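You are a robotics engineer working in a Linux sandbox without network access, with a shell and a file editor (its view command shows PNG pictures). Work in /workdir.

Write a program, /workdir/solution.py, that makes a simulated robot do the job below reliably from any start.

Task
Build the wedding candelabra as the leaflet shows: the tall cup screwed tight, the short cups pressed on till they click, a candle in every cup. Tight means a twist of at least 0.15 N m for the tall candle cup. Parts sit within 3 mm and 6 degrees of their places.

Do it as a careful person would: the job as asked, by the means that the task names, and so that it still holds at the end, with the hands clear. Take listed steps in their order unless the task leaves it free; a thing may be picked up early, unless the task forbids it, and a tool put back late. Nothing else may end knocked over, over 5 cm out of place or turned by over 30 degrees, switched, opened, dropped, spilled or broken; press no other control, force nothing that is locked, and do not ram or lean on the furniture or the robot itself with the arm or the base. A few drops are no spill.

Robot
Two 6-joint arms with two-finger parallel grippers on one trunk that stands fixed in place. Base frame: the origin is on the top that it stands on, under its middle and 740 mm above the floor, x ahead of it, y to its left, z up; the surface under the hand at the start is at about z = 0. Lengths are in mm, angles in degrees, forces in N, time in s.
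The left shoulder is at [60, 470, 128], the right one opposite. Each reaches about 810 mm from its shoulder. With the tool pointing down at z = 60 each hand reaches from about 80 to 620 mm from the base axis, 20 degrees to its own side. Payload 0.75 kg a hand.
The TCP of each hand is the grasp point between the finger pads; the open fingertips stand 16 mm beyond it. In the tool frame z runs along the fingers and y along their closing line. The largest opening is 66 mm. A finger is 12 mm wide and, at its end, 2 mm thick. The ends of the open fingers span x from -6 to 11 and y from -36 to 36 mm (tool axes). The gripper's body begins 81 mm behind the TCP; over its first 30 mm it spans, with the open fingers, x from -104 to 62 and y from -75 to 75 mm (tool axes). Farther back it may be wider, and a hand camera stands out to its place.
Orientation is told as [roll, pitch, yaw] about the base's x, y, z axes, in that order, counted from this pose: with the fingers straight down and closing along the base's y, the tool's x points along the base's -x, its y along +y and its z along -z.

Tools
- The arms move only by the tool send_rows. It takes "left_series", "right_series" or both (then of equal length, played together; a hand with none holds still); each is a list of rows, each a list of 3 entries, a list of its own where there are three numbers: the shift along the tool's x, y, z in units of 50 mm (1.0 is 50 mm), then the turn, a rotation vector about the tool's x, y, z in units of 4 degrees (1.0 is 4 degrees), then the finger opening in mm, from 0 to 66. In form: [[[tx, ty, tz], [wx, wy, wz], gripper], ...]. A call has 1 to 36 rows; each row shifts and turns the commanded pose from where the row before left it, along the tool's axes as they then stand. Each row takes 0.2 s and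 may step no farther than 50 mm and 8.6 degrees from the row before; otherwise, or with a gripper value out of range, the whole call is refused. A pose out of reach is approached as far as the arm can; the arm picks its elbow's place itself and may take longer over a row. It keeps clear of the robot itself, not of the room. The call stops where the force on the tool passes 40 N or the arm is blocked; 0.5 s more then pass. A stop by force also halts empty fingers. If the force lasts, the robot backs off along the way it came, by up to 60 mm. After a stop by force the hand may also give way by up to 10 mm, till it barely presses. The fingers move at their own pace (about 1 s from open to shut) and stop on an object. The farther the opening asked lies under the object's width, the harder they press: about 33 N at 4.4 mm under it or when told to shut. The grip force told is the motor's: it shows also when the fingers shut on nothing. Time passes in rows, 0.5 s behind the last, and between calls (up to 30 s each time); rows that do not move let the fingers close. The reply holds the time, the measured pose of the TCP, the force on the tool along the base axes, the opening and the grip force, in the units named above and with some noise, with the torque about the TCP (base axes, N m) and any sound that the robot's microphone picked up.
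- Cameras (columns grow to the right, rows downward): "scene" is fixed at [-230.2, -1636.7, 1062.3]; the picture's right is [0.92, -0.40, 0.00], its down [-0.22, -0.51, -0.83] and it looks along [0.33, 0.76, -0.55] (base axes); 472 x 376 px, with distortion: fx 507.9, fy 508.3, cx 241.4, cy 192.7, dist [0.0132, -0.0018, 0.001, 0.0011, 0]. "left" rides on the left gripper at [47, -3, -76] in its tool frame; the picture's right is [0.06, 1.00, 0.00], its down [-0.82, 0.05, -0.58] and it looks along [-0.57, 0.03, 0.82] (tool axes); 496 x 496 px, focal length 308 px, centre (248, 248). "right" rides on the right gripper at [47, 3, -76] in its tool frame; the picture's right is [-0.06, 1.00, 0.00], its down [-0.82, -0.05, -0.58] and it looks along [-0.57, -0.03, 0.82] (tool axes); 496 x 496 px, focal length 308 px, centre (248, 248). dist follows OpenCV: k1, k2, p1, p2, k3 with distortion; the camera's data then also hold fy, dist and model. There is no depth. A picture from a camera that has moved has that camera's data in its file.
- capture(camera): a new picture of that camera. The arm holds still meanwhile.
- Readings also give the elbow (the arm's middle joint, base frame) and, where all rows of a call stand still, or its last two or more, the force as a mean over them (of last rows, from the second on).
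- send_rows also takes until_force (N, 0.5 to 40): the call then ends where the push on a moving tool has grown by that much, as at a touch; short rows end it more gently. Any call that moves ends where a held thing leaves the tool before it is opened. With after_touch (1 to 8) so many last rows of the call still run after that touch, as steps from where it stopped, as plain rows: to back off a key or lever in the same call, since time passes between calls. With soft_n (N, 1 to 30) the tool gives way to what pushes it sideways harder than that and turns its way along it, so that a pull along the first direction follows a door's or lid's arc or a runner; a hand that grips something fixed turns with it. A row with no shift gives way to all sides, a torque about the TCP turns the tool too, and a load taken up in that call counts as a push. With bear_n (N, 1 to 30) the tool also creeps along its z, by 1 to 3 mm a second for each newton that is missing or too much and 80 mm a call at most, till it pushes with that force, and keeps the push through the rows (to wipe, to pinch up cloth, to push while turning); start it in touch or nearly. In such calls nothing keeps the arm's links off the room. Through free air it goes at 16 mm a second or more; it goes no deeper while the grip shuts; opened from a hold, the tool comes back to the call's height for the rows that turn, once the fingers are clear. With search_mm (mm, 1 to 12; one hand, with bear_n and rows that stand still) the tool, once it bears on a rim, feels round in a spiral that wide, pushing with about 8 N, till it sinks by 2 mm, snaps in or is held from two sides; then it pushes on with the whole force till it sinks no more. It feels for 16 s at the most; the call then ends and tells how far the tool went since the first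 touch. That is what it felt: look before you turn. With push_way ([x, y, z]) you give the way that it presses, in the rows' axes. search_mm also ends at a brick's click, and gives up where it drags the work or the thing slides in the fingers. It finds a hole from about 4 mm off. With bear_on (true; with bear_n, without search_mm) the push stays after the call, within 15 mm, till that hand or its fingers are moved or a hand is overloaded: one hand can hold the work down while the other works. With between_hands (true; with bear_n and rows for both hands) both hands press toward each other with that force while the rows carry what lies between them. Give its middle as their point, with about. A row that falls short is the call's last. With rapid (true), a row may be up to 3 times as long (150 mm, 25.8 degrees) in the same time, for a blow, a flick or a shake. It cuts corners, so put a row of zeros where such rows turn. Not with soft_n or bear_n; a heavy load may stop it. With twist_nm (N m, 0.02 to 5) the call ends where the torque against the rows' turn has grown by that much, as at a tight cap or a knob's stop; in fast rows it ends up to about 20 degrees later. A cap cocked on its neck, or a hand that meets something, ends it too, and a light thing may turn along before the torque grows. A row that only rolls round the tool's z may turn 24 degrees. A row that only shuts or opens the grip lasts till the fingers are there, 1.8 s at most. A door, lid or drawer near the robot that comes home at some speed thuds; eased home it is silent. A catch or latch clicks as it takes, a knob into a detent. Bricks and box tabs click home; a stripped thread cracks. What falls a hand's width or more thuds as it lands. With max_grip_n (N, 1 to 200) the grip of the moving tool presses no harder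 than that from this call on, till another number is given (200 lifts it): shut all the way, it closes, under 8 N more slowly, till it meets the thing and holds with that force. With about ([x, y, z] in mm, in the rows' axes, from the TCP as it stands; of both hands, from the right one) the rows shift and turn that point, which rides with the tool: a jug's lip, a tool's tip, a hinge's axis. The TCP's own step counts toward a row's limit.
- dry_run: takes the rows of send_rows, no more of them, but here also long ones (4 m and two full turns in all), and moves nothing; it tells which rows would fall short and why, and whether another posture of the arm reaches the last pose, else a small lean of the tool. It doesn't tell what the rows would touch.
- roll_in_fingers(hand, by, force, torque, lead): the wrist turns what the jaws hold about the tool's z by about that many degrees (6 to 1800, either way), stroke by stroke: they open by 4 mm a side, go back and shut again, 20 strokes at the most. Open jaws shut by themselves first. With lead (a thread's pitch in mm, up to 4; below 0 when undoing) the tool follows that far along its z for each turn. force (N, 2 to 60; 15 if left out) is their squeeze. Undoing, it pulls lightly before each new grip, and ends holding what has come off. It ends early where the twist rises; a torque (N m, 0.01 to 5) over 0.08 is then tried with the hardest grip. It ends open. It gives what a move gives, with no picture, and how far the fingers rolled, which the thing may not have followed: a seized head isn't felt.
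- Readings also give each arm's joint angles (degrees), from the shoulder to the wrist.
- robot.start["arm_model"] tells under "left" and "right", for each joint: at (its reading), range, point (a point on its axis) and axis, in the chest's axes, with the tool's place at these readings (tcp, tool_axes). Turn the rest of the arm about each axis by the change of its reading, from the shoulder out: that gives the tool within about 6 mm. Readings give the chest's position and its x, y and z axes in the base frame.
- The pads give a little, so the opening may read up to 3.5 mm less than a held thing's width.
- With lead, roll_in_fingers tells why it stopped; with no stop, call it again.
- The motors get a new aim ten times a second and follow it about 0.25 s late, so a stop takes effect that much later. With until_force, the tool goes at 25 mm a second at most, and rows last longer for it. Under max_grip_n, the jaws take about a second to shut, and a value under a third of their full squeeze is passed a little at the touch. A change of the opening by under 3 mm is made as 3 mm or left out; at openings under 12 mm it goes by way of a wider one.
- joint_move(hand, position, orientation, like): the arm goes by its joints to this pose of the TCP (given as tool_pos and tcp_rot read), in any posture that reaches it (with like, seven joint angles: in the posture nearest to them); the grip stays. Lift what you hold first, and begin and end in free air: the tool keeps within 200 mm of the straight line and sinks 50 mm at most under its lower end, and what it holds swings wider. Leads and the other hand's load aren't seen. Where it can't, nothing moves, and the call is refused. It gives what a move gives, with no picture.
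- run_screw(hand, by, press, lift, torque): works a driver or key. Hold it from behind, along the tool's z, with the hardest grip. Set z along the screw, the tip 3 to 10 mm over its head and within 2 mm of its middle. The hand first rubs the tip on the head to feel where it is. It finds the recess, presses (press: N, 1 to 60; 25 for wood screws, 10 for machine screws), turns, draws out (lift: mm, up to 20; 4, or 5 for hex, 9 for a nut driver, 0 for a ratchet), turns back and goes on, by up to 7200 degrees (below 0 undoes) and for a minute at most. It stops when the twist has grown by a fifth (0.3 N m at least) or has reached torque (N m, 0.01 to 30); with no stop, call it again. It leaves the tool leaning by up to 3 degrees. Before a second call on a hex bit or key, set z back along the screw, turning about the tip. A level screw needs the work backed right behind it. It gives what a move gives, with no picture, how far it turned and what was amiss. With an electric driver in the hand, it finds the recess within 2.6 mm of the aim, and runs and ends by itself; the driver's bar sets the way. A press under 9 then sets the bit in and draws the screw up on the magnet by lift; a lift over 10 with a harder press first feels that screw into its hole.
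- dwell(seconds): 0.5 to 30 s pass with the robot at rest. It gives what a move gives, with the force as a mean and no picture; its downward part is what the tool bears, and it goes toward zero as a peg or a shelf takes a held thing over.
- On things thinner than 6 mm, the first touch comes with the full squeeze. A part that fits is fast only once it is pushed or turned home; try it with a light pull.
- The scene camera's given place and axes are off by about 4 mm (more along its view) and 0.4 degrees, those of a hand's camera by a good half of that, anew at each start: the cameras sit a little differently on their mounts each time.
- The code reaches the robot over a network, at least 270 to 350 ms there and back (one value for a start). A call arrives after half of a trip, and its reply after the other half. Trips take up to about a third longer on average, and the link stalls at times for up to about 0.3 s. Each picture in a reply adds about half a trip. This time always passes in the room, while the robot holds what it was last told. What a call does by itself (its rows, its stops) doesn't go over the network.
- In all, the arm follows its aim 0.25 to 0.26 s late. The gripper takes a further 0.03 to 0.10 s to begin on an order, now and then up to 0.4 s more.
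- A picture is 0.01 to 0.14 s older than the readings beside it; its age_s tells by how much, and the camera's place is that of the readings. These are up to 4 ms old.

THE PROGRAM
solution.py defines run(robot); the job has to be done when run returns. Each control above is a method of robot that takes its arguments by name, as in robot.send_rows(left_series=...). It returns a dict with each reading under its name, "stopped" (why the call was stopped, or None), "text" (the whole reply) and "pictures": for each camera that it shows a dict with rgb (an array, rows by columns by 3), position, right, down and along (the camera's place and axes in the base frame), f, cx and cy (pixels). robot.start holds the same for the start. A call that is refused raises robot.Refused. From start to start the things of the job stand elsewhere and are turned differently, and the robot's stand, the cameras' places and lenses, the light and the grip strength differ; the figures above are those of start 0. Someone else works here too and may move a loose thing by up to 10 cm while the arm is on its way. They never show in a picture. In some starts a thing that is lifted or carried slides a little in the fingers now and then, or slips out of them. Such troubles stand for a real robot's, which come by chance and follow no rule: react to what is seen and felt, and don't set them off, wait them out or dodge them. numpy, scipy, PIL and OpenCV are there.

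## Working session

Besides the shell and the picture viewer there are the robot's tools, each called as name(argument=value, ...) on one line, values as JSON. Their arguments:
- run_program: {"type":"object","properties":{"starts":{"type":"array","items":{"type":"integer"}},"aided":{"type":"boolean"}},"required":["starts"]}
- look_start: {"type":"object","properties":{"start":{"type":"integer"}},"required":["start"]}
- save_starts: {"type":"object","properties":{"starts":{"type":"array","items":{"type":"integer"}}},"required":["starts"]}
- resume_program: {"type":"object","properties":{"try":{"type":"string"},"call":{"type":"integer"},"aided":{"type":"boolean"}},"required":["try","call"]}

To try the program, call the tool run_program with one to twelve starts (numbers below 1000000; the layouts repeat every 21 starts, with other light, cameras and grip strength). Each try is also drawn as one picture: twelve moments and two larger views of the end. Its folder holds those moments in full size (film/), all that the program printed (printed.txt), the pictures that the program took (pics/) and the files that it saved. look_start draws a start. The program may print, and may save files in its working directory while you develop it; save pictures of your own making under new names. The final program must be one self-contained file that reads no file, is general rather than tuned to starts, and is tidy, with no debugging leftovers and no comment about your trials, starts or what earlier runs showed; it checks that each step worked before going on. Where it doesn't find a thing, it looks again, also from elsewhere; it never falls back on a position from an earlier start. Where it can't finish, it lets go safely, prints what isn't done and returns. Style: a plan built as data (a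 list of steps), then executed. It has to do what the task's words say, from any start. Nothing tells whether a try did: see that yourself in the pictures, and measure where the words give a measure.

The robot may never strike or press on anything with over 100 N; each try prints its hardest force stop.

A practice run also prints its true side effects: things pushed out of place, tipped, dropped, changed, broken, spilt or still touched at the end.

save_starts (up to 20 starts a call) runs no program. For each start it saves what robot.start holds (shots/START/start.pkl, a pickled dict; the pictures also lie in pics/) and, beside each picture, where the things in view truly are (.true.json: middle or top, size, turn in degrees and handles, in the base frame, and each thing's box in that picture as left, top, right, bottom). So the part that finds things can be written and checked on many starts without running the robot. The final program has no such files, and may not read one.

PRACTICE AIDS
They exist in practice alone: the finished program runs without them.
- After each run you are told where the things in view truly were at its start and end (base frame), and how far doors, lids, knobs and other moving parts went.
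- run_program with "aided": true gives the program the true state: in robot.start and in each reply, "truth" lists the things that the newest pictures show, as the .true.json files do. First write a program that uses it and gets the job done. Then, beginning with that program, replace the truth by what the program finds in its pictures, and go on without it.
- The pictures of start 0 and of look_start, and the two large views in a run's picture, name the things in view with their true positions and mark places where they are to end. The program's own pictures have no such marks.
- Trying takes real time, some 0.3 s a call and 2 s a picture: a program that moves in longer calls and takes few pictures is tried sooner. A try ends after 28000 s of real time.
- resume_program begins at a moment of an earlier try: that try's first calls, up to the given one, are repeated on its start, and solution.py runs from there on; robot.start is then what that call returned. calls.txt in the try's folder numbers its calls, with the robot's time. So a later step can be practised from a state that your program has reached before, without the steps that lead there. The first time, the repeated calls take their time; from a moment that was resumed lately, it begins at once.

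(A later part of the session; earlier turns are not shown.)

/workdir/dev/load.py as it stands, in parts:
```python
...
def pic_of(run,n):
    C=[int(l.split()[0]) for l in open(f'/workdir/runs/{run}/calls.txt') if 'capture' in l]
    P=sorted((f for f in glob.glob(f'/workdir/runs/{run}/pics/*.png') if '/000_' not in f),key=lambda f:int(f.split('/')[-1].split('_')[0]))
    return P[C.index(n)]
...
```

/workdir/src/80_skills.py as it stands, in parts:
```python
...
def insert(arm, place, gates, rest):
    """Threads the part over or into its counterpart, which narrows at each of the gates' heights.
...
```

```bash
cd /workdir && cat runs/035_start57/printed.txt | tail -20; awk '/^STEP 16/{f=1} f' runs/035_start57/log.txt | cut -c1-200 | head -120
```

```text
near candle: the candle meets nothing in its place
STEP 16 near candle clock 1978.5
>> take candle left [445.9  -3.3   8.0] [-50.8 613.1  85.5  -9.2  45.0   0.0] -> [-70.3 627.6 210.2   2.2  45.0  -0.0] cost 1.7
#1202 r n23 at [ 341.3 -574.3  279.6] miss [ 0.1 -1.8 -0.4] F [-3.8  0.1 -2.7] S-0.4 gap 30.2   
#1203 l n36 at [444.3  -5.8 172.7] miss [-1.6 -2.4 18.2] F [0.8 0.1 1.9] S1.6 gap 30.2   
#1204 l n2 at [444.4  -6.1 159.8] miss [-1.3 -2.5  5.3] F [0.8 0.1 2.0] S1.7 gap 30.2   
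#1205 l n1 at [444.1  -5.9 158.3] miss [-1.7 -2.6  3.8] F [ 1.0 -0.9  2.3] S2.0 gap 33.0   
#1206 look ('ner candle', [445.0, -8.0, 63.0], -90.0, 0) ('drip dish', [351.0, -31.0, 118.0], -15.0, 0) ('ner candle', [351.0, -32.0, 189.0], -111.0, 0)
   fit71 candle q0.73 d [-1.0 -1.9 -0.0 -0.0  0.0  0.0] at [444.9  -5.2   8.0] lean 0.0 yaw -0.0
#1207 l n1 at [444.3  -7.9 151.5] miss [-0.8 -1.8  5.0] F [1.2 1.4 2.4] S2.1 gap 33.0   
#1208 l n1 at [445.0  -7.4 151.3] miss [-0.7 -0.9  4.8] F [ 0.1 -0.6 -0.7] S-0.7 gap 33.0   
#1209 l n1 at [446.0  -6.5 143.2] miss [-0.8  0.5  4.4] F [ 0.5 -0.2  1.7] S1.5 gap 33.0   
#1210 l n1 at [445.9  -6.8 133.0] miss [-0.6  0.2  1.8] F [-1.3  0.7  1.2] S1.2 gap 33.0   
#1211 l n1 at [446.5  -6.8 124.9] miss [-0.1  0.6  1.3] F [0.3 1.2 3.1] S2.9 gap 33.0   
#1212 l n1 at [445.9  -6.6 117.2] miss [-0.7  0.2  1.2] F [ 0.2 -0.3  2.7] S2.4 gap 33.0   
#1213 l n1 at [446.5  -7.2 108.9] miss [0.1 0.3 0.5] F [ 1.6 -0.2  1.1] S0.9 gap 33.0   
#1214 l n1 at [446.9  -7.2 101.4] miss [0.4 0.6 0.7] F [1.1 0.9 2.3] S2.1 gap 33.0   
#1215 l n1 at [444.1  -7.5  92.9] miss [-1.2 -1.7 -0.2] F [0.7 0.5 1.0] S0.8 gap 33.0   
#1216 l n1 at [444.0  -8.1  85.4] miss [-0.9 -2.2 -0.0] F [0.6 0.7 2.4] S2.2 gap 33.0   
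#1217 l n1 at [445.8  -7.0  84.3] miss [-0.5 -0.0 -1.2] F [-0.0 -0.8  0.2] S0.1 gap 33.0   
#1218 l n1 at [447.4  -6.9  85.1] miss [ 0.4  1.2 -0.4] F [-1.5 -0.3 -0.9] S-0.8 gap 17.9  {'max_grip_n': 20} 
#1219 l n13 at [443.9  -3.3  46.8] miss [ -1.1   0.7 -11.7] F [ 0.5 -0.7 -4.0] S-3.8 gap 17.9   
>> sight_seat 
#1220 held candle moved [-0.4  0.2  1.4  0.4 -0.2 -1.1]  q 0.88 0.88
#1221 l n35 at [277.6 -21.4 173.7] miss [ 0.7 -5.0 -5.0] F [ 2.5 -0.5  2.4] S1.5 gap 18.2   
#1222 held candle moved [-1.0  0.2 -0.0  0.0 -0.1 -0.0]  q 0.87 0.88
#1223 l n7 at [203.6 -73.4 182.2] miss [-0.7 -2.5  2.7] F [-6.2  0.2 -2.0] S-0.2 gap 18.2   
#1224 held candle moved [ 1.2 -0.3 -0.9 -0.3 -2.0  0.3]  q 0.81 0.93
#1225 l n6 at [ 269.1 -119.6  184.3] miss [-1.5 -1.8  5.1] F [-7.5 -0.9 -2.7] S-0.8 gap 18.2   
#1226 held candle moved [ 4.4 -0.1  3.3 -0.1 -2.6  0.1] SLID q 0.72 0.87
   fit72 short cup q0.94 d [ 0.1 -0.1  0.2  0.0 -0.0  0.0] at [ 270.3 -118.9  116.2] lean 0.0 yaw 1.9
>> insert candle [ 270.3 -118.9  132.9] held [56.5 -1.1 60.4  0.5 40.8 -0.9]
#1227 l n1 at [ 268.0 -118.3  174.1] miss [-1.3 -2.0  5.3] F [-8.3 -0.4 -4.2] S-2.3 gap 18.2   
#1228 l n1 at [ 268.3 -118.7  169.4] miss [-0.8 -1.8  5.5] F [ 5.4 -0.2  2.2] S0.9 gap 17.9   
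#1229 l n1 at [ 270.1 -118.3  161.7] miss [-0.6 -0.0  2.8] F [ 6.2 -0.3  2.9] S1.5 gap 17.9   
#1230 l n1 at [ 270.4 -118.4  161.7] miss [-0.4  0.2  2.8] F [2.4 0.7 1.6] S0.9 gap 17.9   
#1231 l n1 at [ 270.6 -118.5  158.4] miss [-0.2  0.4 -0.5] F [-6.4 -0.1 -1.1] S0.2 gap 17.9   
#1232 l n1 at [ 270.3 -119.0  157.9] miss [ 0.1 -0.1 -1.0] F [-1.6 -0.2  0.9] S1.0 gap 17.9   
#1233 l n1 at [ 270.0 -118.8  152.5] miss [-0.2 -0.2 -6.4] F [-8.5 -0.2 -2.9] S-1.2 gap 17.9   
#1234 l n1 at [ 270.0 -119.5  152.8] miss [ 0.5 -0.5 -6.1] F [-0.0  0.3  1.5] S1.3 gap 17.9   
#1235 l n1 at [ 270.0 -119.9  153.0] miss [ 0.9 -0.6 -5.9] F [ 1.1 -0.2  2.0] S1.6 gap 17.9   
#1236 l n1 at [ 269.8 -119.7  148.8] miss [  0.6  -0.8 -10.1] F [-7.2 -0.2 -1.4] S0.0 gap 17.9   
#1237 l n1 at [ 270.0 -121.3  148.5] miss [ 2.2 -1.1  3.7] F [ 9.4 -0.0  6.6] S4.8 gap 17.9   
#1238 l n1 at [ 269.8 -121.5  148.9] miss [ 2.3 -1.3  8.1] F [ 7.1 -0.0  6.2] S4.8 gap 17.9   
#1239 l n1 at [ 269.8 -121.5  148.8] miss [ 2.3 -1.3 10.0] F [8.5 0.8 8.7] S7.0 gap 17.9   
#1240 l n1 at [ 270.1 -122.5  148.7] miss [ 3.4 -1.3 11.9] F [ 8.3 -0.1  8.9] S7.1 gap 17.9   
#1241 l n1 at [ 270.2 -122.9  148.5] miss [ 3.8 -1.3 13.7] F [ 8.6 -0.8  9.8] S8.1 gap 17.9   
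#1242 l n1 at [ 270.0 -119.4  154.3] miss [ 0.4 -0.5 -0.2] F [-8.6 -0.1 -2.5] S-0.8 gap 17.9   
#1243 l n1 at [ 269.4 -119.4  154.2] miss [ 0.2 -1.0 -0.2] F [ 2.6 -0.3  0.2] S-0.1 gap 17.9   
#1244 l n1 at [ 268.5 -117.1  150.4] miss [-2.3 -1.2 -4.1] F [-1.6 -0.5 -0.8] S-0.3 gap 17.9   
#1245 l n1 at [ 268.9 -116.8  151.2] miss [-2.4 -0.7 -3.3] F [-3.7 -0.8 -1.4] S-1.0 gap 17.9   
#1246 l n1 at [ 269.9 -119.6  148.8] miss [ 1.9 -0.6  1.6] F [ 9.0 -0.0  6.5] S4.7 gap 17.9   
#1247 l n1 at [ 270.3 -120.2  148.8] miss [ 2.5 -0.4  5.6] F [8.8 0.9 7.8] S6.0 gap 17.9   
#1248 l n1 at [ 270.7 -120.4  148.7] miss [ 2.9 -0.1  9.5] F [ 8.6 -1.1  9.3] S7.5 gap 17.9   
#1249 l n1 at [ 270.4 -119.7  153.9] miss [ 0.8 -0.2 -0.7] F [-9.0 -0.1 -4.3] S-2.5 gap 17.9   
#1250 l n1 at [ 270.1 -118.5  153.3] miss [-0.4 -0.1 -1.4] F [-3.6  0.2 -1.5] S-0.7 gap 17.9   
#1251 l n1 at [ 270.4 -121.1  148.6] miss [ 2.2 -0.6 -0.7] F [ 4.8 -0.1  7.6] S6.5 gap 18.2   
#1252 l n1 at [ 270.9 -121.9  148.5] miss [ 3.1 -0.4  3.2] F [7.7 0.8 5.2] S3.8 gap 17.9   
#1253 l n1 at [ 271.0 -122.2  148.2] miss [ 3.4 -0.4  6.9] F [ 8.9 -0.7  7.8] S5.9 gap 17.9   
#1254 l n1 at [ 271.3 -122.4  148.2] miss [ 3.6 -0.2  8.9] F [ 9.3 -0.5  9.7] S7.8 gap 17.9   
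#1255 l n1 at [ 269.6 -119.9  153.6] miss [ 0.7 -1.0 -0.6] F [-8.9 -0.2 -3.5] S-1.7 gap 17.9   
#1256 l n1 at [ 270.5 -118.8  154.0] miss [-0.0  0.2 -0.2] F [ 1.6 -1.1  0.8] S0.3 gap 17.9   
#1257 l n1 at [ 270.8 -117.1  153.6] miss [-1.5  1.1 -0.5] F [-7.7 -0.6 -2.8] S-1.2 gap 17.9   
#1258 l n1 at [ 272.0 -118.8  153.4] miss [ 0.5  1.6 -0.8] F [ 2.4 -0.6  1.2] S0.5 gap 17.9   
#1259 l n1 at [ 270.4 -120.1  149.8] miss [ 1.8 -1.4  0.4] F [ 5.5 -0.3  2.5] S1.3 gap 17.9   
#1260 l n1 at [ 270.8 -120.9  148.4] miss [ 2.8 -1.3  3.0] F [ 7.0 -0.5  5.1] S3.5 gap 17.9   
#1261 l n1 at [ 271.1 -122.5  148.4] miss [ 4.3 -1.5  7.0] F [9.0 0.1 7.9] S6.0 gap 17.9   
#1262 l n1 at [ 271.2 -122.4  148.4] miss [ 4.3 -1.4  9.0] F [9.3 0.8 8.3] S6.5 gap 17.9   
#1263 l n1 at [ 271.0 -122.5  148.6] miss [ 4.4 -1.6 11.2] F [ 9.9 -0.3  8.6] S6.8 gap 17.9   
#1264 l n1 at [ 271.2 -122.7  148.5] miss [ 4.6 -1.5 13.2] F [ 8.4 -0.0  9.9] S8.1 gap 17.9   
#1265 l n1 at [ 270.3 -120.7  155.6] miss [ 1.7 -0.6  1.1] F [-8.1 -0.5 -2.9] S-1.3 gap 17.9   
#1266 l n1 at [ 269.4 -118.9  154.3] miss [-0.3 -0.8 -0.3] F [-4.0  0.2 -1.8] S-0.9 gap 17.9   
#1267 l n1 at [ 269.2 -120.7  148.7] miss [ 2.0 -0.4 -1.6] F [8.9 0.5 6.1] S4.2 gap 17.9   
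#1268 l n1 at [ 269.5 -121.9  148.4] miss [ 3.3 -0.6  2.1] F [8.0 0.9 6.2] S4.5 gap 17.9   
#1269 l n1 at [ 270.0 -122.8  148.3] miss [ 4.3 -0.3  6.0] F [7.7 0.5 7.5] S5.8 gap 17.9   
#1270 l n1 at [ 270.7 -123.2  148.1] miss [4.9 0.2 9.9] F [7.3 0.2 8.6] S7.0 gap 17.9   
#1271 l n1 at [ 270.9 -123.4  148.1] miss [ 5.1  0.3 11.8] F [9.2 0.3 9.2] S7.3 gap 17.9   
#1272 l n1 at [ 271.1 -123.3  148.3] miss [ 5.0  0.5 14.0] F [8.3 0.5 9.6] S7.9 gap 17.9   
#1273 l n1 at [ 269.3 -120.5  155.0] miss [ 1.2 -1.5  0.6] F [-9.3  0.3 -3.2] S-1.3 gap 17.9   
#1274 l n1 at [ 270.7 -122.5  154.8] miss [ 3.6 -0.7  0.5] F [ 4.7 -0.4  2.5] S1.4 gap 17.9   
#1275 l n1 at [ 271.3 -119.9  153.9] miss [ 1.3  0.6 -0.5] F [-6.0  0.1 -3.3] S-2.0 gap 17.9   
#1276 l n1 at [ 270.3 -122.1  148.2] miss [ 1.8 -1.0 -1.6] F [-4.2 -0.2  0.8] S1.5 gap 17.9   
#1277 l n1 at [ 271.2 -123.4  148.0] miss [ 3.3 -0.6  2.1] F [ 8.6 -0.1  5.3] S3.7 gap 17.9   
#1278 l n1 at [ 271.3 -123.5  148.1] miss [ 3.4 -0.5  6.2] F [10.3  0.6  7.6] S5.7 gap 17.9   
#1279 l n1 at [ 271.6 -123.8  147.9] miss [ 3.8 -0.4  8.1] F [9.4 0.7 8.4] S6.5 gap 17.9   
#1280 l n1 at [ 271.7 -124.2  147.9] miss [ 4.2 -0.4 10.1] F [8.6 0.9 8.1] S6.3 gap 17.9   
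#1281 l n1 at [ 271.9 -124.6  147.8] miss [ 4.7 -0.3 12.0] F [8.8 1.0 8.8] S7.0 gap 17.9   
#1282 l n1 at [ 272.1 -125.1  147.8] miss [ 5.2 -0.3 13.9] F [ 7.8  0.4 10.0] S8.3 gap 17.9   
#1283 l n1 at [ 268.0 -120.3  157.7] miss [ 0.6 -2.6  3.9] F [-3.5 -0.8 -3.2] S-2.4 gap 17.9   
#1284 l n1 at [ 269.5 -118.4  157.3] miss [-0.7 -0.6  3.4] F [3.1 0.1 1.1] S0.4 gap 17.9   
#1285 l n1 at [ 269.3 -117.6  156.4] miss [-1.6 -0.5  2.6] F [-1.0  0.4 -0.4] S0.0 gap 17.9   
#1286 l n1 at [ 269.2 -117.3  156.3] miss [-1.8 -0.5  2.5] F [ 1.0  0.5 -0.4] S-0.5 gap 17.9   
#1287 l n1 at [ 269.7 -116.6  152.2] miss [ 0.1  0.2 -0.1] F [ 5.9 -0.6  1.0] S-0.3 gap 17.9   
#1288 l n1 at [ 269.9 -118.2  148.8] miss [ 1.6 -0.1  0.5] F [9.3 0.3 6.6] S4.6 gap 17.9   
#1289 l n1 at [ 270.1 -118.6  148.7] miss [ 2.0 -0.1  4.4] F [10.0 -0.4  7.5] S5.7 gap 17.9   
#1290 l n1 at [ 270.2 -118.8  148.7] miss [2.3 0.0 8.4] F [ 7.8 -0.2  8.2] S6.5 gap 17.9   
#1291 l n1 at [ 270.5 -119.7  148.6] miss [ 3.3 -0.0 10.3] F [ 7.4 -1.8  8.5] S6.9 gap 17.9   
#1292 l n1 at [ 270.7 -120.0  148.6] miss [ 3.6  0.1 12.3] F [8.6 0.4 9.0] S7.2 gap 17.9   
#1293 l n1 at [ 270.6 -120.1  148.6] miss [ 3.7 -0.0 14.3] F [ 8.5 -0.4 10.4] S8.6 gap 17.9   
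#1294 l n1 at [ 269.3 -118.7  153.6] miss [-0.5 -0.8 -1.0] F [-8.5 -0.1 -2.8] S-1.1 gap 17.9   
#1295 l n1 at [ 268.2 -119.7  154.5] miss [ 0.1 -2.3 -0.1] F [ 2.6 -0.4  1.0] S0.3 gap 17.9   
#1296 l n1 at [ 268.1 -122.5  154.7] miss [ 2.7 -0.8  4.2] F [0.8 0.8 2.5] S2.1 gap 17.9   
#1297 l n1 at [ 268.0 -122.5  148.3] miss [ 2.6 -0.9  1.8] F [7.6 0.8 7.5] S5.8 gap 17.9   
#1298 l n1 at [ 268.1 -123.4  148.2] miss [ 3.5 -1.1  5.7] F [8.7 0.5 9.0] S7.1 gap 17.9   
#1299 l n1 at [ 268.2 -123.5  148.2] miss [ 3.7 -1.0  9.8] F [8.1 0.2 8.7] S7.1 gap 17.9   
#1300 l n1 at [ 268.1 -123.6  148.2] miss [ 3.7 -1.1 11.7] F [ 9.4  0.7 10.5] S8.7 gap 17.9   
#1301 l n1 at [ 269.1 -118.3  154.0] miss [-0.9 -1.0 -0.2] F [-8.6 -0.4 -2.9] S-1.2 gap 17.9   
#1302 l n1 at [ 271.8 -121.7  155.0] miss [3.1 0.5 0.8] F [ 3.8 -0.9  1.8] S0.9 gap 17.9   
#1303 l n1 at [ 271.3 -120.2  154.1] miss [ 1.6  0.5 -0.1] F [-1.3 -0.5 -1.5] S-1.0 gap 17.9   
#1304 l n1 at [ 271.5 -120.6  154.1] miss [ 2.1  0.6 -0.1] F [-2.2 -0.4 -0.6] S-0.4 gap 17.9   
#1305 l n1 at [ 269.5 -122.2  150.3] miss [ 0.5 -1.9  0.2] F [-8.6  0.7 -3.2] S-1.5 gap 17.9   
#1306 l n1 at [ 269.4 -122.6  147.9] miss [ 0.9 -2.0  1.8] F [8.0 0.1 6.7] S5.0 gap 17.9   
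#1307 l n1 at [ 270.4 -124.2  147.7] miss [ 2.7 -1.6  5.5] F [ 8.6 -0.4  6.7] S4.9 gap 17.9   
#1308 l n1 at [ 270.7 -124.8  147.5] miss [ 3.4 -1.5  9.4] F [9.1 0.9 8.7] S6.8 gap 17.9   
#1309 l n1 at [ 271.0 -125.5  147.4] miss [ 4.1 -1.5 11.3] F [8.6 0.7 9.0] S7.2 gap 17.9   
#1310 l n1 at [ 271.1 -125.9  147.3] miss [ 4.5 -1.5 13.2] F [8.5 0.7 9.9] S8.1 gap 17.9   
#1311 l n1 at [ 267.5 -120.8  164.8] miss [ 0.9 -3.2 11.5] F [-6.8 -0.2 -2.8] S-1.3 gap 17.9   
#1312 l n1 at [ 273.1 -116.9  164.5] miss [-1.0  3.3 11.2] F [-5.8 -1.6 -3.0] S-1.6 gap 17.9   
#1313 l n1 at [ 271.7 -120.6  168.0] miss [ 2.1  0.8 14.7] F [2.6 0.5 0.9] S0.1 gap 17.9   
#1314 l n1 at [ 271.3 -116.7  165.2] miss [-1.7  1.6 11.9] F [-4.9  0.3 -2.4] S-1.3 gap 17.9   
#1315 l n1 at [ 273.1 -118.4  161.0] miss [ 0.5  0.4 -0.2] F [-6.9 -1.1 -2.7] S-1.5 gap 17.9   
```

```bash
cd /workdir && awk '/^STEP 16/{f=1} f' runs/035_start57/log.txt | cut -c1-200 | tail -n +121 | head -100; ls runs/035_start57 runs/035_start57/film
```

```text
#1316 l n1 at [ 274.3 -118.7  157.6] miss [1.2 1.5 0.4] F [6.4 0.2 1.7] S0.3 gap 17.9   
#1317 l n1 at [ 274.6 -118.9  154.6] miss [1.5 1.7 1.4] F [6.0 0.2 2.3] S1.0 gap 17.9   
#1318 l n1 at [ 274.8 -119.0  150.2] miss [1.6 1.9 1.0] F [ 5.5 -0.5  2.1] S0.9 gap 17.9   
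#1319 l n1 at [ 275.1 -119.0  145.1] miss [ 1.7  2.1 -0.1] F [7.8 0.4 3.6] S1.9 gap 17.9   
#1320 l n1 at [ 275.1 -118.5  139.5] miss [ 1.2  2.3 -1.7] F [ 7.0 -0.0  2.8] S1.3 gap 17.9   
#1321 l n1 at [ 275.2 -118.4  137.8] miss [ 1.2  2.4 -1.4] F [6.0 0.5 3.7] S2.4 gap 17.9   
#1322 l n1 at [ 274.9 -117.7  134.0] miss [ 0.4  2.3 -3.2] F [ 7.0 -0.6  3.8] S2.3 gap 17.9   
#1323 l n1 at [ 275.0 -118.2  132.6] miss [ 0.9  2.2 -2.6] F [7.2 0.8 3.3] S1.8 gap 17.9   
#1324 l n1 at [ 275.0 -118.6  132.4] miss [ 1.3  2.2 -0.8] F [ 6.0 -0.4  3.9] S2.6 gap 17.9   
#1325 l n1 at [ 275.3 -119.0  131.4] miss [1.8 2.3 0.2] F [8.0 0.0 3.5] S2.0 gap 17.9   
#1326 l n1 at [ 275.2 -118.3  127.8] miss [ 1.1  2.5 -1.4] F [6.7 0.5 3.6] S2.3 gap 17.9   
#1327 l n1 at [ 275.4 -117.8  125.9] miss [ 0.6  2.8 -1.3] F [6.8 0.2 3.5] S2.1 gap 17.9   
!! near candle: the candle meets nothing in its place
>> back_off 
#1328 r n1 at [ 341.6 -577.1  279.1] miss [ 1.3 -2.5 -0.6] F [ 5.2 -1.0  3.2] S0.1 gap 30.2   
#1329 l n1 at [ 275.3 -117.6  125.6] miss [ 0.4  2.7 -1.6] F [5.8 0.6 0.1] S-0.9 gap 17.9   
#1330 l n5 at [ 275.6 -118.3  146.2] miss [ 0.8  0.1 -1.2] F [-8.9 -1.1 -3.6] S-1.9 gap 17.9   
>> sight_seat 
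#1331 held candle moved [-0.3  0.0 -0.4  0.2  0.1 -0.4]  q 0.46 0.51
#1332 l n8 at [288.0 -42.7 171.1] miss [-0.5 -2.2 -7.6] F [8.4 0.2 2.1] S-0.2 gap 17.9   
#1333 held candle moved [ 1.2  0.7 -2.5  0.1 10.0  0.0] SLID q 0.47 0.60
#1334 l n7 at [197.4 -56.7 179.6] miss [-1.1 -2.6 -2.1] F [-5.4  0.2 -3.4] S-1.9 gap 17.9   
#1335 held candle moved [ 0.5 -0.8  2.7 -1.1 12.8  1.5] SLID q 0.55 0.77
#1336 l n6 at [258.9 -86.5 191.5] miss [-1.6 -1.3  5.7] F [-8.3 -1.3 -4.6] S-2.4 gap 17.9   
#1337 held candle moved [-5.0 -0.1  3.5 -0.0  6.3  0.1] SLID q 0.81 0.93
   fit73 short cup q0.96 d [0.0 0.3 0.2 0.0 0.0 0.0] at [ 270.2 -118.4  116.2] lean 0.0 yaw 1.9
>> insert candle [ 270.2 -118.4  132.9] held [74.4  0.9 28.4 -1.2 69.9 -0.4]
#1338 l n4 at [ 269.0 -117.4  170.1] miss [-1.4 -0.8 -6.7] F [ 7.4 -0.5 -0.7] S-2.3 gap 17.9   
#1339 l n1 at [ 269.5 -118.6  169.5] miss [-0.1 -0.7 -2.9] F [ 2.8 -1.3  1.2] S0.4 gap 17.9   
#1340 l n1 at [ 269.5 -118.4  168.4] miss [-0.3 -0.6  0.5] F [ 1.2 -0.8  0.8] S0.6 gap 17.9   
#1341 l n1 at [ 269.6 -117.9  167.1] miss [-0.6 -0.4  3.7] F [ 1.8 -1.2  1.5] S0.9 gap 17.9   
#1342 l n1 at [ 270.2 -118.7  163.5] miss [ 0.3 -0.1  4.6] F [ 0.1 -0.3  1.1] S0.9 gap 17.9   
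#1343 l n1 at [ 270.3 -118.2  162.6] miss [-0.2  0.2  3.7] F [-3.6  1.4 -1.0] S-0.1 gap 17.9   
#1344 l n1 at [ 270.1 -118.5  162.8] miss [ 0.0 -0.1  3.9] F [-2.4  1.3 -0.5] S-0.1 gap 17.9   
#1345 l n1 at [ 270.2 -118.7  163.0] miss [ 0.3 -0.1  4.1] F [-1.1 -0.6  0.9] S0.9 gap 17.9   
#1346 l n1 at [ 270.1 -119.4  161.8] miss [ 1.0 -0.4  2.9] F [-1.8 -0.0  1.0] S1.1 gap 17.9   
#1347 l n1 at [ 269.6 -118.7  157.9] miss [ 0.1 -0.6 -1.0] F [-5.8  1.3 -0.4] S0.9 gap 17.9   
#1348 l n1 at [ 269.6 -119.1  157.0] miss [ 0.4 -0.8 -1.9] F [-3.7  0.3  0.9] S1.5 gap 17.9   
#1349 l n1 at [ 269.8 -119.4  155.1] miss [ 0.8 -0.7 -3.8] F [-3.1  0.5  0.7] S1.0 gap 17.9   
#1350 l n1 at [ 269.6 -120.1  153.7] miss [ 1.5 -1.1 -5.2] F [-3.2  0.2  0.1] S0.9 gap 17.9   
#1351 l n1 at [ 269.5 -119.7  152.6] miss [ 1.0 -1.1 -6.3] F [-3.0 -0.4  0.3] S0.8 gap 17.9   
#1352 l n1 at [ 269.8 -120.3  149.5] miss [ 1.6 -1.0 -9.4] F [-1.1 -0.4  2.1] S2.0 gap 17.9   
#1353 l n1 at [ 270.7 -120.0  148.9] miss [1.7 0.0 3.4] F [8.3 0.5 1.7] S0.3 gap 17.9   
#1354 l n1 at [ 270.6 -119.6  148.3] miss [1.3 0.0 6.8] F [3.1 0.4 2.7] S2.2 gap 17.9   
#1355 l n1 at [ 270.6 -119.5  148.0] miss [1.1 0.1 8.5] F [1.7 2.2 3.8] S3.8 gap 17.9   
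#1356 l n1 at [ 270.7 -119.3  147.4] miss [1.0 0.2 9.9] F [3.4 1.1 3.8] S3.3 gap 17.9   
#1357 l n1 at [ 270.5 -119.1  147.1] miss [ 0.7  0.1 11.5] F [3.7 1.5 5.0] S4.5 gap 17.9   
#1358 l n1 at [ 270.9 -119.1  146.7] miss [ 0.9  0.5 13.2] F [2.5 0.7 4.8] S4.4 gap 17.9   
#1359 l n1 at [ 270.1 -118.3  142.7] miss [-0.2  0.0 11.2] F [1.8 1.7 2.3] S1.9 gap 17.9   
#1360 l n1 at [ 269.8 -119.4  142.2] miss [ 0.8 -0.7 12.7] F [1.6 1.9 2.7] S2.3 gap 17.9   
#1361 l n1 at [ 269.3 -119.3  140.5] miss [ 0.5 -1.1 13.0] F [1.7 1.8 2.8] S2.5 gap 17.9   
#1362 l n1 at [ 269.4 -119.6  138.7] miss [ 0.8 -1.1 13.2] F [0.9 0.2 2.7] S2.4 gap 17.9   
#1363 l n1 at [ 268.8 -118.6  136.6] miss [-0.2 -1.3 13.1] F [2.4 0.9 3.1] S2.6 gap 17.9   
#1364 l n1 at [ 268.6 -118.9  133.4] miss [-0.0 -1.7 11.9] F [-0.9  0.1  2.6] S2.3 gap 17.9   
#1365 l n1 at [ 268.5 -118.8  131.5] miss [-0.2 -1.7 12.0] F [-0.8  2.3  3.4] S3.1 gap 17.9   
#1366 l n1 at [ 268.7 -119.4  131.3] miss [ 0.4 -1.7 13.7] F [ 1.3 -0.1  6.8] S6.3 gap 17.9   
#1367 l n1 at [ 268.9 -119.6  131.3] miss [ 0.7 -1.6 15.7] F [-0.9  1.0  5.2] S4.9 gap 17.9   
#1368 l n1 at [ 268.9 -119.8  131.2] miss [ 0.9 -1.7 17.6] F [-0.7  1.2  5.4] S5.1 gap 17.9   
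#1369 l n1 at [ 269.1 -120.2  131.1] miss [ 1.4 -1.6 19.5] F [0.3 1.5 8.2] S7.8 gap 17.9   
>> let_go candle at [ 270.2 -118.4  132.9] off [-1.1 -1.8 -1.9]
#1370 l n1 at [ 268.6 -117.7  210.9] miss [-0.0 -1.4 19.8] F [-0.4  1.5 -1.7] S-1.3 gap 17.9   
#1371 l n1 at [ 266.5 -118.6  211.3] miss [ 0.1 -3.7 20.2] F [-0.6  0.2 -1.4] S-1.2 gap 30.0   
#1372 l n1 at [ 264.5 -119.4  212.5] miss [ 0.1 -2.1  1.2] F [-1.9  0.5 -2.3] S-1.8 gap 30.0   
>> confirm 
#1373 look ('ner candle', [267.0, -119.0, 189.0], -103.0, 0) ('drip dish', [268.0, -118.0, 118.0], 136.0, 0) ('ble plinth', [353.0, -117.0, 58.0], -89.0, 0)
   fit74 candle q0.81 d [ 0.4 -0.2  1.4 -0.0 -0.0  0.0] at [ 270.2 -118.9  134.3] lean 0.0 yaw -68.1
== state 16 at call 1373
runs/035_start57:
calls.txt
film
film.png
fit001.jpg
fit002.jpg
fit003.jpg
fit004.jpg
fit005.jpg
fit006.jpg
fit007.jpg
fit008.jpg
fit009.jpg
fit010.jpg
fit011.jpg
fit012.jpg
fit013.jpg
fit014.jpg
fit015.jpg
fit016.jpg
fit017.jpg
fit018.jpg
fit019.jpg
fit020.jpg
fit021.jpg
fit022.jpg
fit023.jpg
fit024.jpg
fit025.jpg
fit026.jpg
fit027.jpg
fit028.jpg
fit029.jpg
fit030.jpg
fit031.jpg
fit032.jpg
fit033.jpg
fit034.jpg
fit035.jpg
fit036.jpg
fit037.jpg
fit038.jpg
fit039.jpg
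fit040.jpg
fit041.jpg
fit042.jpg
fit043.jpg
fit044.jpg
fit045.jpg
fit046.jpg
fit047.jpg
fit048.jpg
fit049.jpg
fit050.jpg
fit051.jpg
fit052.jpg
fit053.jpg
fit054.jpg
fit055.jpg
fit056.jpg
fit057.jpg
fit058.jpg
fit059.jpg
fit060.jpg
fit061.jpg
fit062.jpg
fit063.jpg
fit064.jpg
fit065.jpg
fit066.jpg
fit067.jpg
fit068.jpg
fit069.jpg
fit070.jpg
fit071.jpg
fit072.jpg
fit073.jpg
fit074.jpg
log.txt
pics
printed.txt
raw.pkl
solution.py
state_0.pkl
state_1.pkl
state_10.pkl
state_11.pkl
state_12.pkl
state_13.pkl
state_14.pkl
state_15.pkl
state_16.pkl
state_2.pkl
state_3.pkl
state_4.pkl
state_5.pkl
state_6.pkl
state_7.pkl
state_8.pkl
state_9.pkl
state_survey.pkl

runs/035_start57/film:
00_0s.png
01_49s.png
02_104s.png
03_176s.png
04_309s.png
05_472s.png
06_764s.png
07_950s.png
08_1179s.png
09_1459s.png
10_1809s.png
11_2197s.png
```

```bash
cd /workdir && cat dev/load.py | head -50; cat src/20_shapes.py | sed -n 95,199p
```

```text
import sys,pickle,glob,numpy as np
src='\n\n'.join(open(f).read() for f in sorted(glob.glob('/workdir/src/*.py')))+open('/workdir/dev/tail_dev.py').read()
exec(compile(src,'sol','exec'),globals())
say=lambda *a:None
class R: start={}
def load(run,name):
    return restore(R,pickle.load(open(f'/workdir/runs/{run}/state_{name}.pkl','rb')))
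def why(b,thing,tilts=None,sides=('right',)):
    sh=thing.shape
    for side in sides:
      a=b.arms[side]
      for (g,c) in grips_on(thing,tilts or TILTS[sh]):
        P=thing.pose@spins_of(sh)@g;ok=a.reaches(P)&a.reaches(shift(z=lift_for(sh))@P);f=a.clears_foot(P)
        rm=b.room(a,P,opening_for(sh),b.standing(thing));cl=b.clutter;b.clutter=None;r2=b.room(a,P,opening_for(sh),b.standing(thing));b.clutter=cl
        sp=np.degrees(a.joints_for(P)[:,5])
        _print(side,'tilt %.0f'%polar(side,P[0])[4],' '.join('%.0f:%s%.0f/%.0f'%(sp[i],'' if f[i] else 'F',rm[i],r2[i]) for i in np.argsort(sp) if ok[i] and abs(sp[i])<115))
def plot(b,name):
    H=(b.clutter.distances<0).sum(2)*5;im=cv2.applyColorMap(np.uint8(np.clip(H,0,255)),cv2.COLORMAP_JET);im[H==0]=40
    im=cv2.resize(im,None,fx=4,fy=4,interpolation=cv2.INTER_NEAREST);px=lambda x,y:(int((y+900)*.8),int((x+250)*.8))
    for s in b.spots: cv2.circle(im,px(*s),1,(0,160,0),-1)
    for t in b.things:
        for x,y,r,h in t.bulk: cv2.circle(im,px(x,y),int(r*.8),(255,255,255),1)
    for x,y,r,h in ROBOT_BULK: cv2.circle(im,px(x,y),int(r*.8),(0,0,255),1)
    cv2.imwrite(name,im[140:,60:1080][::-1,::-1])
import json
from PIL import Image
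def view_of(b,path,gap=66):
    p=json.load(open(path[:-4]+'.json'));p['rgb']=np.array(Image.open(path).convert('RGB'));side='left' if 'left' in path else 'right';a=b.arms[side]
    p=dict(p,position=p.get('position',p.get('pos')));a.reply={side+'_finger_gap':gap};return View(a,p)
def pic_of(run,n):
    C=[int(l.split()[0]) for l in open(f'/workdir/runs/{run}/calls.txt') if 'capture' in l]
    P=sorted((f for f in glob.glob(f'/workdir/runs/{run}/pics/*.png') if '/000_' not in f),key=lambda f:int(f.split('/')[-1].split('_')[0]))
    return P[C.index(n)]
def views_of(b,run,lo,hi,gap=66):
    C=[int(l.split()[0]) for l in open(f'/workdir/runs/{run}/calls.txt') if 'capture' in l]
    P=sorted((f for f in glob.glob(f'/workdir/runs/{run}/pics/*.png') if '/000_' not in f),key=lambda f:int(f.split('/')[-1].split('_')[0]))
    return [view_of(b,p,gap) for c,p in zip(C,P) if lo<=c<=hi]
        axis = np.linspace((5 - half, 0, radius), (half - 5, 0, radius), 7)
        beside, beyond = (0, radius + 14, 0), np.outer((-18, 18), (1, 0, 0))
        around = np.r_[axis + beside, axis - beside, axis[[0, -1]] + beyond]
        return Shape(self.name, [], [], [(colour, axis, 1.0), (colour, around, -0.7)], period=180)

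    @property
    def underside(self):
        return np.vstack([circle(r, 0, int(r / 3) + 1) + (x, y, 0)
                          for x, y, radius, _ in self.bulk for r in np.arange(radius, 0, -15)])

    def hides(self, points, eye):
        """Which of the points lie behind the part, seen from eye."""
        rays = (eye - points) / norm(eye - points)[:, None]
        probes = points[:, None] + rays[:, None] * np.r_[1.2:12:1.2, 12:130:2.5][:, None]
        return np.any([solid.contains(probes - place).any(1) for solid, place in self.solids], 0)

    def edges(self, eye):
        found = [solid.edges(eye - place) for solid, place in self.solids]
        points = np.vstack([points + place for (points, _), (_, place) in zip(found, self.solids)])
        seen = ~self.hides(points, eye) & ((norm(eye) > 220) | (norm(points[:, :2]) < self.core))
        return points[seen], np.vstack([ways for _, ways in found])[seen]


def round_part(name, section, width, grip_height, marks):
    solid = Lathe(*section)
    return Shape(name, [(solid, MIDDLE)], [(0, 0, *solid.corners.max(0))], marks, 0, width, grip_height)


def brass_marks(*heights):
    return [("brass", circle(6, z, 4), 1 / len(heights)) for z in heights]


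MIDDLE = np.zeros(3)
ARM_ENDS = circle(85, 0, 4)
ROSES = circle(48, 0, 8)
PLINTH_TOP, DOME_TOP, POST_TOP, STUD_TOP = 24.0, 34.0, 104.0, 117.0
PAN_TOP, STEP_TOP, PIN_TOP = 21.0, 26.0, 38.0

SLAB = Shape("plinth", [(Block(64.7, 0, 22, 14), MIDDLE)],
             [(0, 0, 22, DOME_TOP), (0, 0, 5, STUD_TOP)] + [(x, y, 46, 23) for x, y, _ in circle(46, 0, 4, 45)],
             [("white", np.r_[circle(55, 22, 4), circle(77, 22, 4, 45), circle(60, 22, 8, 22.5)], 0.8),
              ("white", np.r_[circle(77, 22, 4), circle(84, 22, 8, 22.5)], -0.8),
              ("brass", circle(13, 28, 6), 0.3)], period=90)
POST = Shape("post", [(Lathe((0, 22), (22, 22), (22, 26), (15, 32), (9, DOME_TOP), (0, DOME_TOP)), MIDDLE),
                      (Block(4.5, DOME_TOP, POST_TOP, 3, upright=True), MIDDLE),
                      (Lathe((0, POST_TOP), (3, POST_TOP), (3, 116), (2.2, STUD_TOP), (0, STUD_TOP)), MIDDLE)],
             [(0, 0, 6.5, STUD_TOP)], period=90)
ROSE = Lathe((0, 12), (6, 13), (12, 21), (14, 30), (12.5, 35), (8, 38), (0, 39))
RING = Shape("rose ring", [(Lathe((22.7, 0), (57, 0), (57, 8), (22.7, 8)), MIDDLE)] + [(ROSE, p) for p in ROSES],
             [(0, 0, 71, 16)] + [(x, y, 14, 39) for x, y, _ in ROSES],
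             [("pink", np.vstack([circle(8, 32, 5) + p for p in ROSES[::2]]), 0.7), ("green", circle(28, 8, 8), 0.4)],
             period=90, width=28, grip_height=32, core=25)
ARM_END = Shape("arm's end", [(Lathe((0, 18), (11.7, 18), (11.9, PAN_TOP), (7, PAN_TOP), (7, STEP_TOP), (4, STEP_TOP),
                                     (4, 36), (2.7, PIN_TOP), (0, PIN_TOP)), MIDDLE)], [(0, 0, 12.5, PIN_TOP)])
CROSSPIECE = Shape("crosspiece",
                   [(Lathe((0, 0), (15.3, 0), (15.2, 14), (0, 14)), MIDDLE), (Block(4.9, 14, 14, 4), MIDDLE)]
                   + [(ARM_END.solids[0][0], p) for p in ARM_ENDS],
                   [(0, 0, 15, 14)] + [(x, y, 12.5, PIN_TOP) for x, y, _ in ARM_ENDS]
                   + [(x, y, 5, 18) for r in (24, 38, 52, 66) for x, y, _ in circle(r, 0, 4)],
                   [("brass", circle(10, 12, 4, 45), 0.25), ("brass", np.r_[circle(30, 8, 4), circle(55, 8, 4)], 0.3),
                    ("brass", np.r_[circle(79, 21, 4), circle(91, 21, 4)], 0.55)], period=90, width=30, grip_height=17)
COLUMN = round_part("column", [(7.5, 0), (14.5, 0), (14.6, 4), (9.5, 7), (9.5, 12), (13.7, 16), (16.1, 21.7), (17.1, 28),
                               (16.2, 34), (12.9, 39.4), (8.8, 45.3), (14.4, 51.3), (14.9, 55.9), (8.1, 55.9)], 33, 36,
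                    brass_marks(12, 27, 39))
TALL_CUP = round_part("tall cup", [(0, 0), (11.8, 0), (11.8, 3), (8.9, 6), (8.9, 31), (14.1, 37.1), (14.7, 57.6),
                                   (15.3, 58.6), (15.8, 59.7), (12.6, 59.7), (11.9, 56.5), (10.9, 38), (0, 38)], 31, 53,
                      brass_marks(12, 33, 48))
SHORT_CUP = round_part("short cup", [(0, 0), (11.8, 0), (11.9, 3), (8.5, 6), (8.5, 11), (14.2, 16.4), (14.8, 37),
                                     (15.2, 37.6), (15.9, 38.7), (12.7, 38.7), (11.8, 35.6), (10.9, 17), (0, 17)], 31, 32,
                       brass_marks(12, 21, 33))
DISH = round_part("drip dish", [(8.5, 0.7), (12, 0), (25.4, 2.2), (27.1, 12.8), (24.2, 12.7), (24.2, 4), (7.2, 3.7)],
                  54, 18, [("white", circle(18, 8, 8), 1.0), ("white", circle(36, 8, 8), -0.8)])
CANDLE = round_part("candle", [(0, 0), (10.6, 0), (10.4, 91.5), (9, 100.5), (3.4, 109), (0, 109)], 21, 75,
                    [("wax", circle(3, z, 4), 0.34) for z in (37, 62, 87)]
                    + [("wax", circle(25, z, 8), -0.3) for z in (37, 62, 87)])
BRASS = (COLUMN, TALL_CUP, SHORT_CUP)
SLENDER = BRASS + (CANDLE,)     # these can fall over
RACK_FLOOR = 8.0
RACK = Shape("candle rack", [(Block(25, 0, 30, 2), np.array([x, 0.0, 0.0])) for x in range(-100, 101, 50)],
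             [(x, 0, 29, 30) for x in range(-100, 101, 25)], period=180)


@dataclass(eq=False)
class Thing:
    shape: Shape
    pose: np.ndarray        # in the base frame; while it is held, in the tool's frame
    placed: bool = False

    @property
    def xy(self):
        """Where its middle is."""
        return apply(self.pose, (0, 0, self.shape.height / 2))[:2]

    @property
    def lies(self):
        return lean_of(self.pose) > 45

    @property
    def bulk(self):
        """Cylinders (x, y, radius, top) that stand on the table and enclose the thing."""
        x, y, radius, top = np.transpose(self.shape.bulk)
        lean = np.sin(np.radians(lean_of(self.pose)))
        shares = np.linspace(0, 1, 2 + int(lean * self.shape.height / 12)) if lean > 0.1 else [1]
        ends = [apply(self.pose, np.c_[x, y, top * share]) for share in shares]
        return np.vstack([np.c_[end[:, :2], radius, end[:, 2] + radius * lean] for end in ends])
```

```bash
cd /workdir && cat src/30_vision.py | sed -n 1,170p
```

```text
# ---------------------------------------------------------------- pictures

TABLE_LOW, TABLE_HIGH = np.array([-20.0, -800.0]), np.array([660.0, 300.0])


def mount_of(side):
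    """The hand camera's pose in the tool frame, as it is meant to be."""
    sign = 1 if side == "right" else -1
    pose = shift(47.0, 2.8 * sign, -75.7)
    axes = [[-0.0599 * sign, -0.8166, -0.574], [0.9982, -0.049 * sign, -0.0344 * sign], [0.0, -0.5751, 0.8181]]
    pose[:3, :3] = Rotation.from_matrix(axes).as_matrix()
    return pose


def finger_outline(gap, sign):
    """Corners of a finger as the hand camera sees it: outer edge, two tip corners, inner edge."""
    corners = np.array([[14.06, 16.14, -15], [8.64, 0.07, 16], [-1.51, -0.12, 15.31], [-18.2, 4.58, -30]])
    return (corners + [0, gap / 2, 0]) * [1, sign, 1]


def ramp(values, low, high):
    return np.clip((values - low) / (high - low), 0, 1)


def likeness(colour, rgb):
    """How much pixels look like one of the named colours, from 0 to 1."""
    red, green, blue = np.moveaxis(np.log(rgb / 225 + 0.03), -1, 0)
    warm, yellow = red - green, green - blue
    if colour == "brass":
        return ramp(yellow - 0.6 * warm, 0.17, 0.33) * ramp(warm, -0.12, -0.04)
    if colour == "white":
        return ramp(yellow, 0.1, 0.05) * ramp(green, -0.9, -0.6) * ramp(warm, 0.2, 0.12)
    if colour == "pink":
        return ramp(warm - yellow, 0.4, 0.7) * ramp(warm, 0.25, 0.4)
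    if colour == "green":
        return ramp(warm, -0.05, -0.13)
    if colour == "wax":
        return ramp(yellow - warm, 0.03, 0.1) * ramp(yellow, 0.33, 0.26) * ramp(warm, 0.15, 0.11) * ramp(warm, -0.05, 0.0)
    return ramp(abs(warm - 0.11), 0.11, 0.07) * ramp(abs(yellow - 0.15), 0.16, 0.12) * ramp(green, -1.5, -1.2)


class View:
    """One picture of a hand camera, with the joint readings that go with it."""

    def __init__(self, arm, picture):
        self.arm, self.gap, self.focal = arm, arm.gap, picture["f"]
        self.centre = np.array([picture["cx"], picture["cy"]]) - 0.5
        self.joints = inverse(arm.side, arm.camera_bias @ camera_pose(picture) @ inv(mount_of(arm.side)))
        self.image = cv2.GaussianBlur(picture["rgb"], (0, 0), 0.6)
        self.clear = np.zeros(self.image.shape[:2], np.uint8)
        self.clear[3:-3, 3:-3] = 1
        for sign in (-1, 1):
            outer, near, far, inner = self.pixels(apply(inv(arm.mount), finger_outline(self.gap, sign)))
            side = self.centre[0] + sign * 400
            corners = [near + (outer - near) * 9, near, far, far + (inner - far) * 9, (side, 900)]
            cv2.fillPoly(self.clear, [np.int32(corners)], 0)
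            cv2.fillPoly(self.clear, [np.int32([far + (0, 18), (side, 225), (side, 900)])], 0)
        self.clear = cv2.erode(self.clear, np.ones((7, 7)))

    @property
    def tool(self):
        return self.arm.true_pose(self.joints)

    @property
    def camera(self):
        return self.tool @ self.arm.mount

    def pixels(self, points):
        """Projects points that are given in the camera's frame."""
        return points[..., :2] / np.maximum(points[..., 2:], 1.0) * self.focal + self.centre

    def project(self, points):
        return self.pixels(apply(inv(self.camera), points))

    def sample(self, pixels, image=None):
        image = self.image if image is None else image
        return cv2.remap(image, np.float32(pixels.clip(-9, 999)), None, cv2.INTER_LINEAR).astype(np.float32)

    def shows(self, pixels):
        column, row = np.moveaxis(np.int32(pixels.clip(0, len(self.clear) - 1)), -1, 0)
        return self.clear[row, column] > 0

    def cover(self, shape, pose):
        """Leaves out the part of the picture that a thing in the fingers takes up."""
        for x, y, radius, top in shape.bulk:
            rims = np.vstack([circle(radius + 1, z, 24) + (x, y, 0) for z in (0, top)])
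            pixels = self.project(apply(pose, rims))
            cv2.fillConvexPoly(self.clear, cv2.convexHull(np.int32(pixels.clip(-2000, 2000))), 0)


def camera_pose(picture):
    pose = shift(*picture["position"])
    pose[:3, :3] = Rotation.from_matrix(np.c_[picture["right"], picture["down"], picture["along"]]).as_matrix()
    return pose


class Edges:
    """Points on a model's edges in one view, with the picture's edges found across each of them."""

    def __init__(self, view, pose, points, ways, span, pale=False):
        self.view, self.points, self.span = view, points, span
        self.to_camera = inv(view.camera) @ pose
        self.pixels = view.pixels(apply(self.to_camera, points))
        along = view.pixels(apply(self.to_camera, points + 0.1 * ways)) - self.pixels
        along /= norm(along)[:, None] + 1e-9
        self.normals = along[:, ::-1] * [-1, 1]
        self.steps = np.arange(-span - 1, span + 1.1, 0.5)
        across = self.pixels[:, None] + self.normals[:, None] * self.steps[:, None]
        profile = np.mean([view.sample(across + along[:, None] * s) for s in (-1.2, 0, 1.2)], 0)
        change = profile[:, 2:] - profile[:, :-2]
        slope = np.maximum(-change[..., 2], 0) if pale else norm(change) / 1.4
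        left, middle, right = slope[:, :-2], slope[:, 1:-1], slope[:, 2:]
        peak = (middle > left) & (middle >= right) & (middle > 3.5)
        self.offsets = self.steps[2:-2] + 0.25 * (left - right) / np.minimum(left - 2 * middle + right, -1e-6) * peak
        self.strength = peak * middle / (middle + (25 if pale else 12))

    def moved(self, motion):
        """How far across the edges the points move in the picture, for a motion in the model's frame."""
        return ((self.view.pixels(apply(self.to_camera @ motion, self.points)) - self.pixels) * self.normals).sum(1)

    def nearest(self, expected, window):
        """The offset and the strength of the best edge near the expected offset, for each point."""
        merit = self.strength * np.exp(-0.5 * ((self.offsets - np.reshape(expected, (-1, 1))) / window) ** 2)
        rows, best = np.arange(len(merit)), merit.argmax(1)
        return self.offsets[rows, best], merit[rows, best]


def edges_of(view, shape, pose, span, others=()):
    """The edges of a part that a view should show; others are the things that may hide them."""
    eye = view.camera[:3, 3]
    points, ways = shape.edges(apply(inv(pose), eye))
    seen = view.shows(view.project(apply(pose, points)))
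    for other in others:
        if seen.any():
            into = inv(other.pose)
            seen[seen] = ~other.shape.hides(apply(into @ pose, points[seen]), apply(into, eye))
    if seen.sum() < np.clip(0.2 * len(seen), 10, 30):
        return None
    return Edges(view, pose, points[seen], ways[seen], span, pale=shape is SLAB)


def fit(shape, pose, views, spread, others=(), pivot=np.eye(4)):
    """Moves a part's pose till its edges match the views.

    It moves by about the spread: along the axes of the pivot, a pose in the part's frame, and about them.
    Returns the pose, and from 0 to 1 how well the edges are borne out.
    """
    def motion(values):
        return pivot @ twist(values) @ inv(pivot)

    spread = np.maximum(np.array(spread, float), 1e-3)
    start, random, quality = pose, np.random.default_rng(0), 0.0
    for narrowing in (1.0, 0.3, 0.0):
        found = []
        for view in views:
            scale = view.focal / norm(view.camera[:3, 3] - pose[:3, 3])
            span = np.ceil(3 + narrowing * scale * 2 * (spread[:3].max() + spread[3:].max()))
            found.append(edges_of(view, shape, pose, min(span, 40), others))
        found = [edges for edges in found if edges]
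        if not found:
            return pose, 0.0
        slopes = [np.transpose([edges.moved(motion(step)) / 0.01 for step in 0.01 * np.eye(6)]) for edges in found]
        gone, best = untwist(inv(start @ pivot) @ pose @ pivot), np.zeros(6)
        for share in (1.0, 0.4, 0.15) if narrowing else ():
            trials = np.vstack([best, best + random.normal(size=(500, 6)) * spread * narrowing * share])
            merit = -0.006 * (((trials + gone) / spread) ** 2).sum(1) * sum(len(s) for s in slopes)
            for edges, slope in zip(found, slopes):
                blur = 1.4 + 0.12 * edges.span * share
                field = ndimage.gaussian_filter1d(ndimage.maximum_filter1d(edges.strength, 3), blur) * blur
                index = np.int32((trials @ slope.T + edges.span) * 2 + 0.5).clip(0, field.shape[1] - 1)
```

```bash
cd /workdir && cat > dev/strip.py <<'EOF'
import sys
sys.path.insert(0,'/workdir/dev'); from load import *
from load import _print
run=sys.argv[1]
ims=[cv2.imread(pic_of(run,int(n))) for n in sys.argv[2:]]
while len(ims)%3: ims.append(ims[0]*0)
cv2.imwrite('/workdir/view/strip.png',np.vstack([np.hstack(ims[i:i+3]) for i in range(0,len(ims),3)]))
EOF
python3 dev/strip.py 035_start57 1220 1222 1224 1226 1331 1337
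```

```text
(no output)
```

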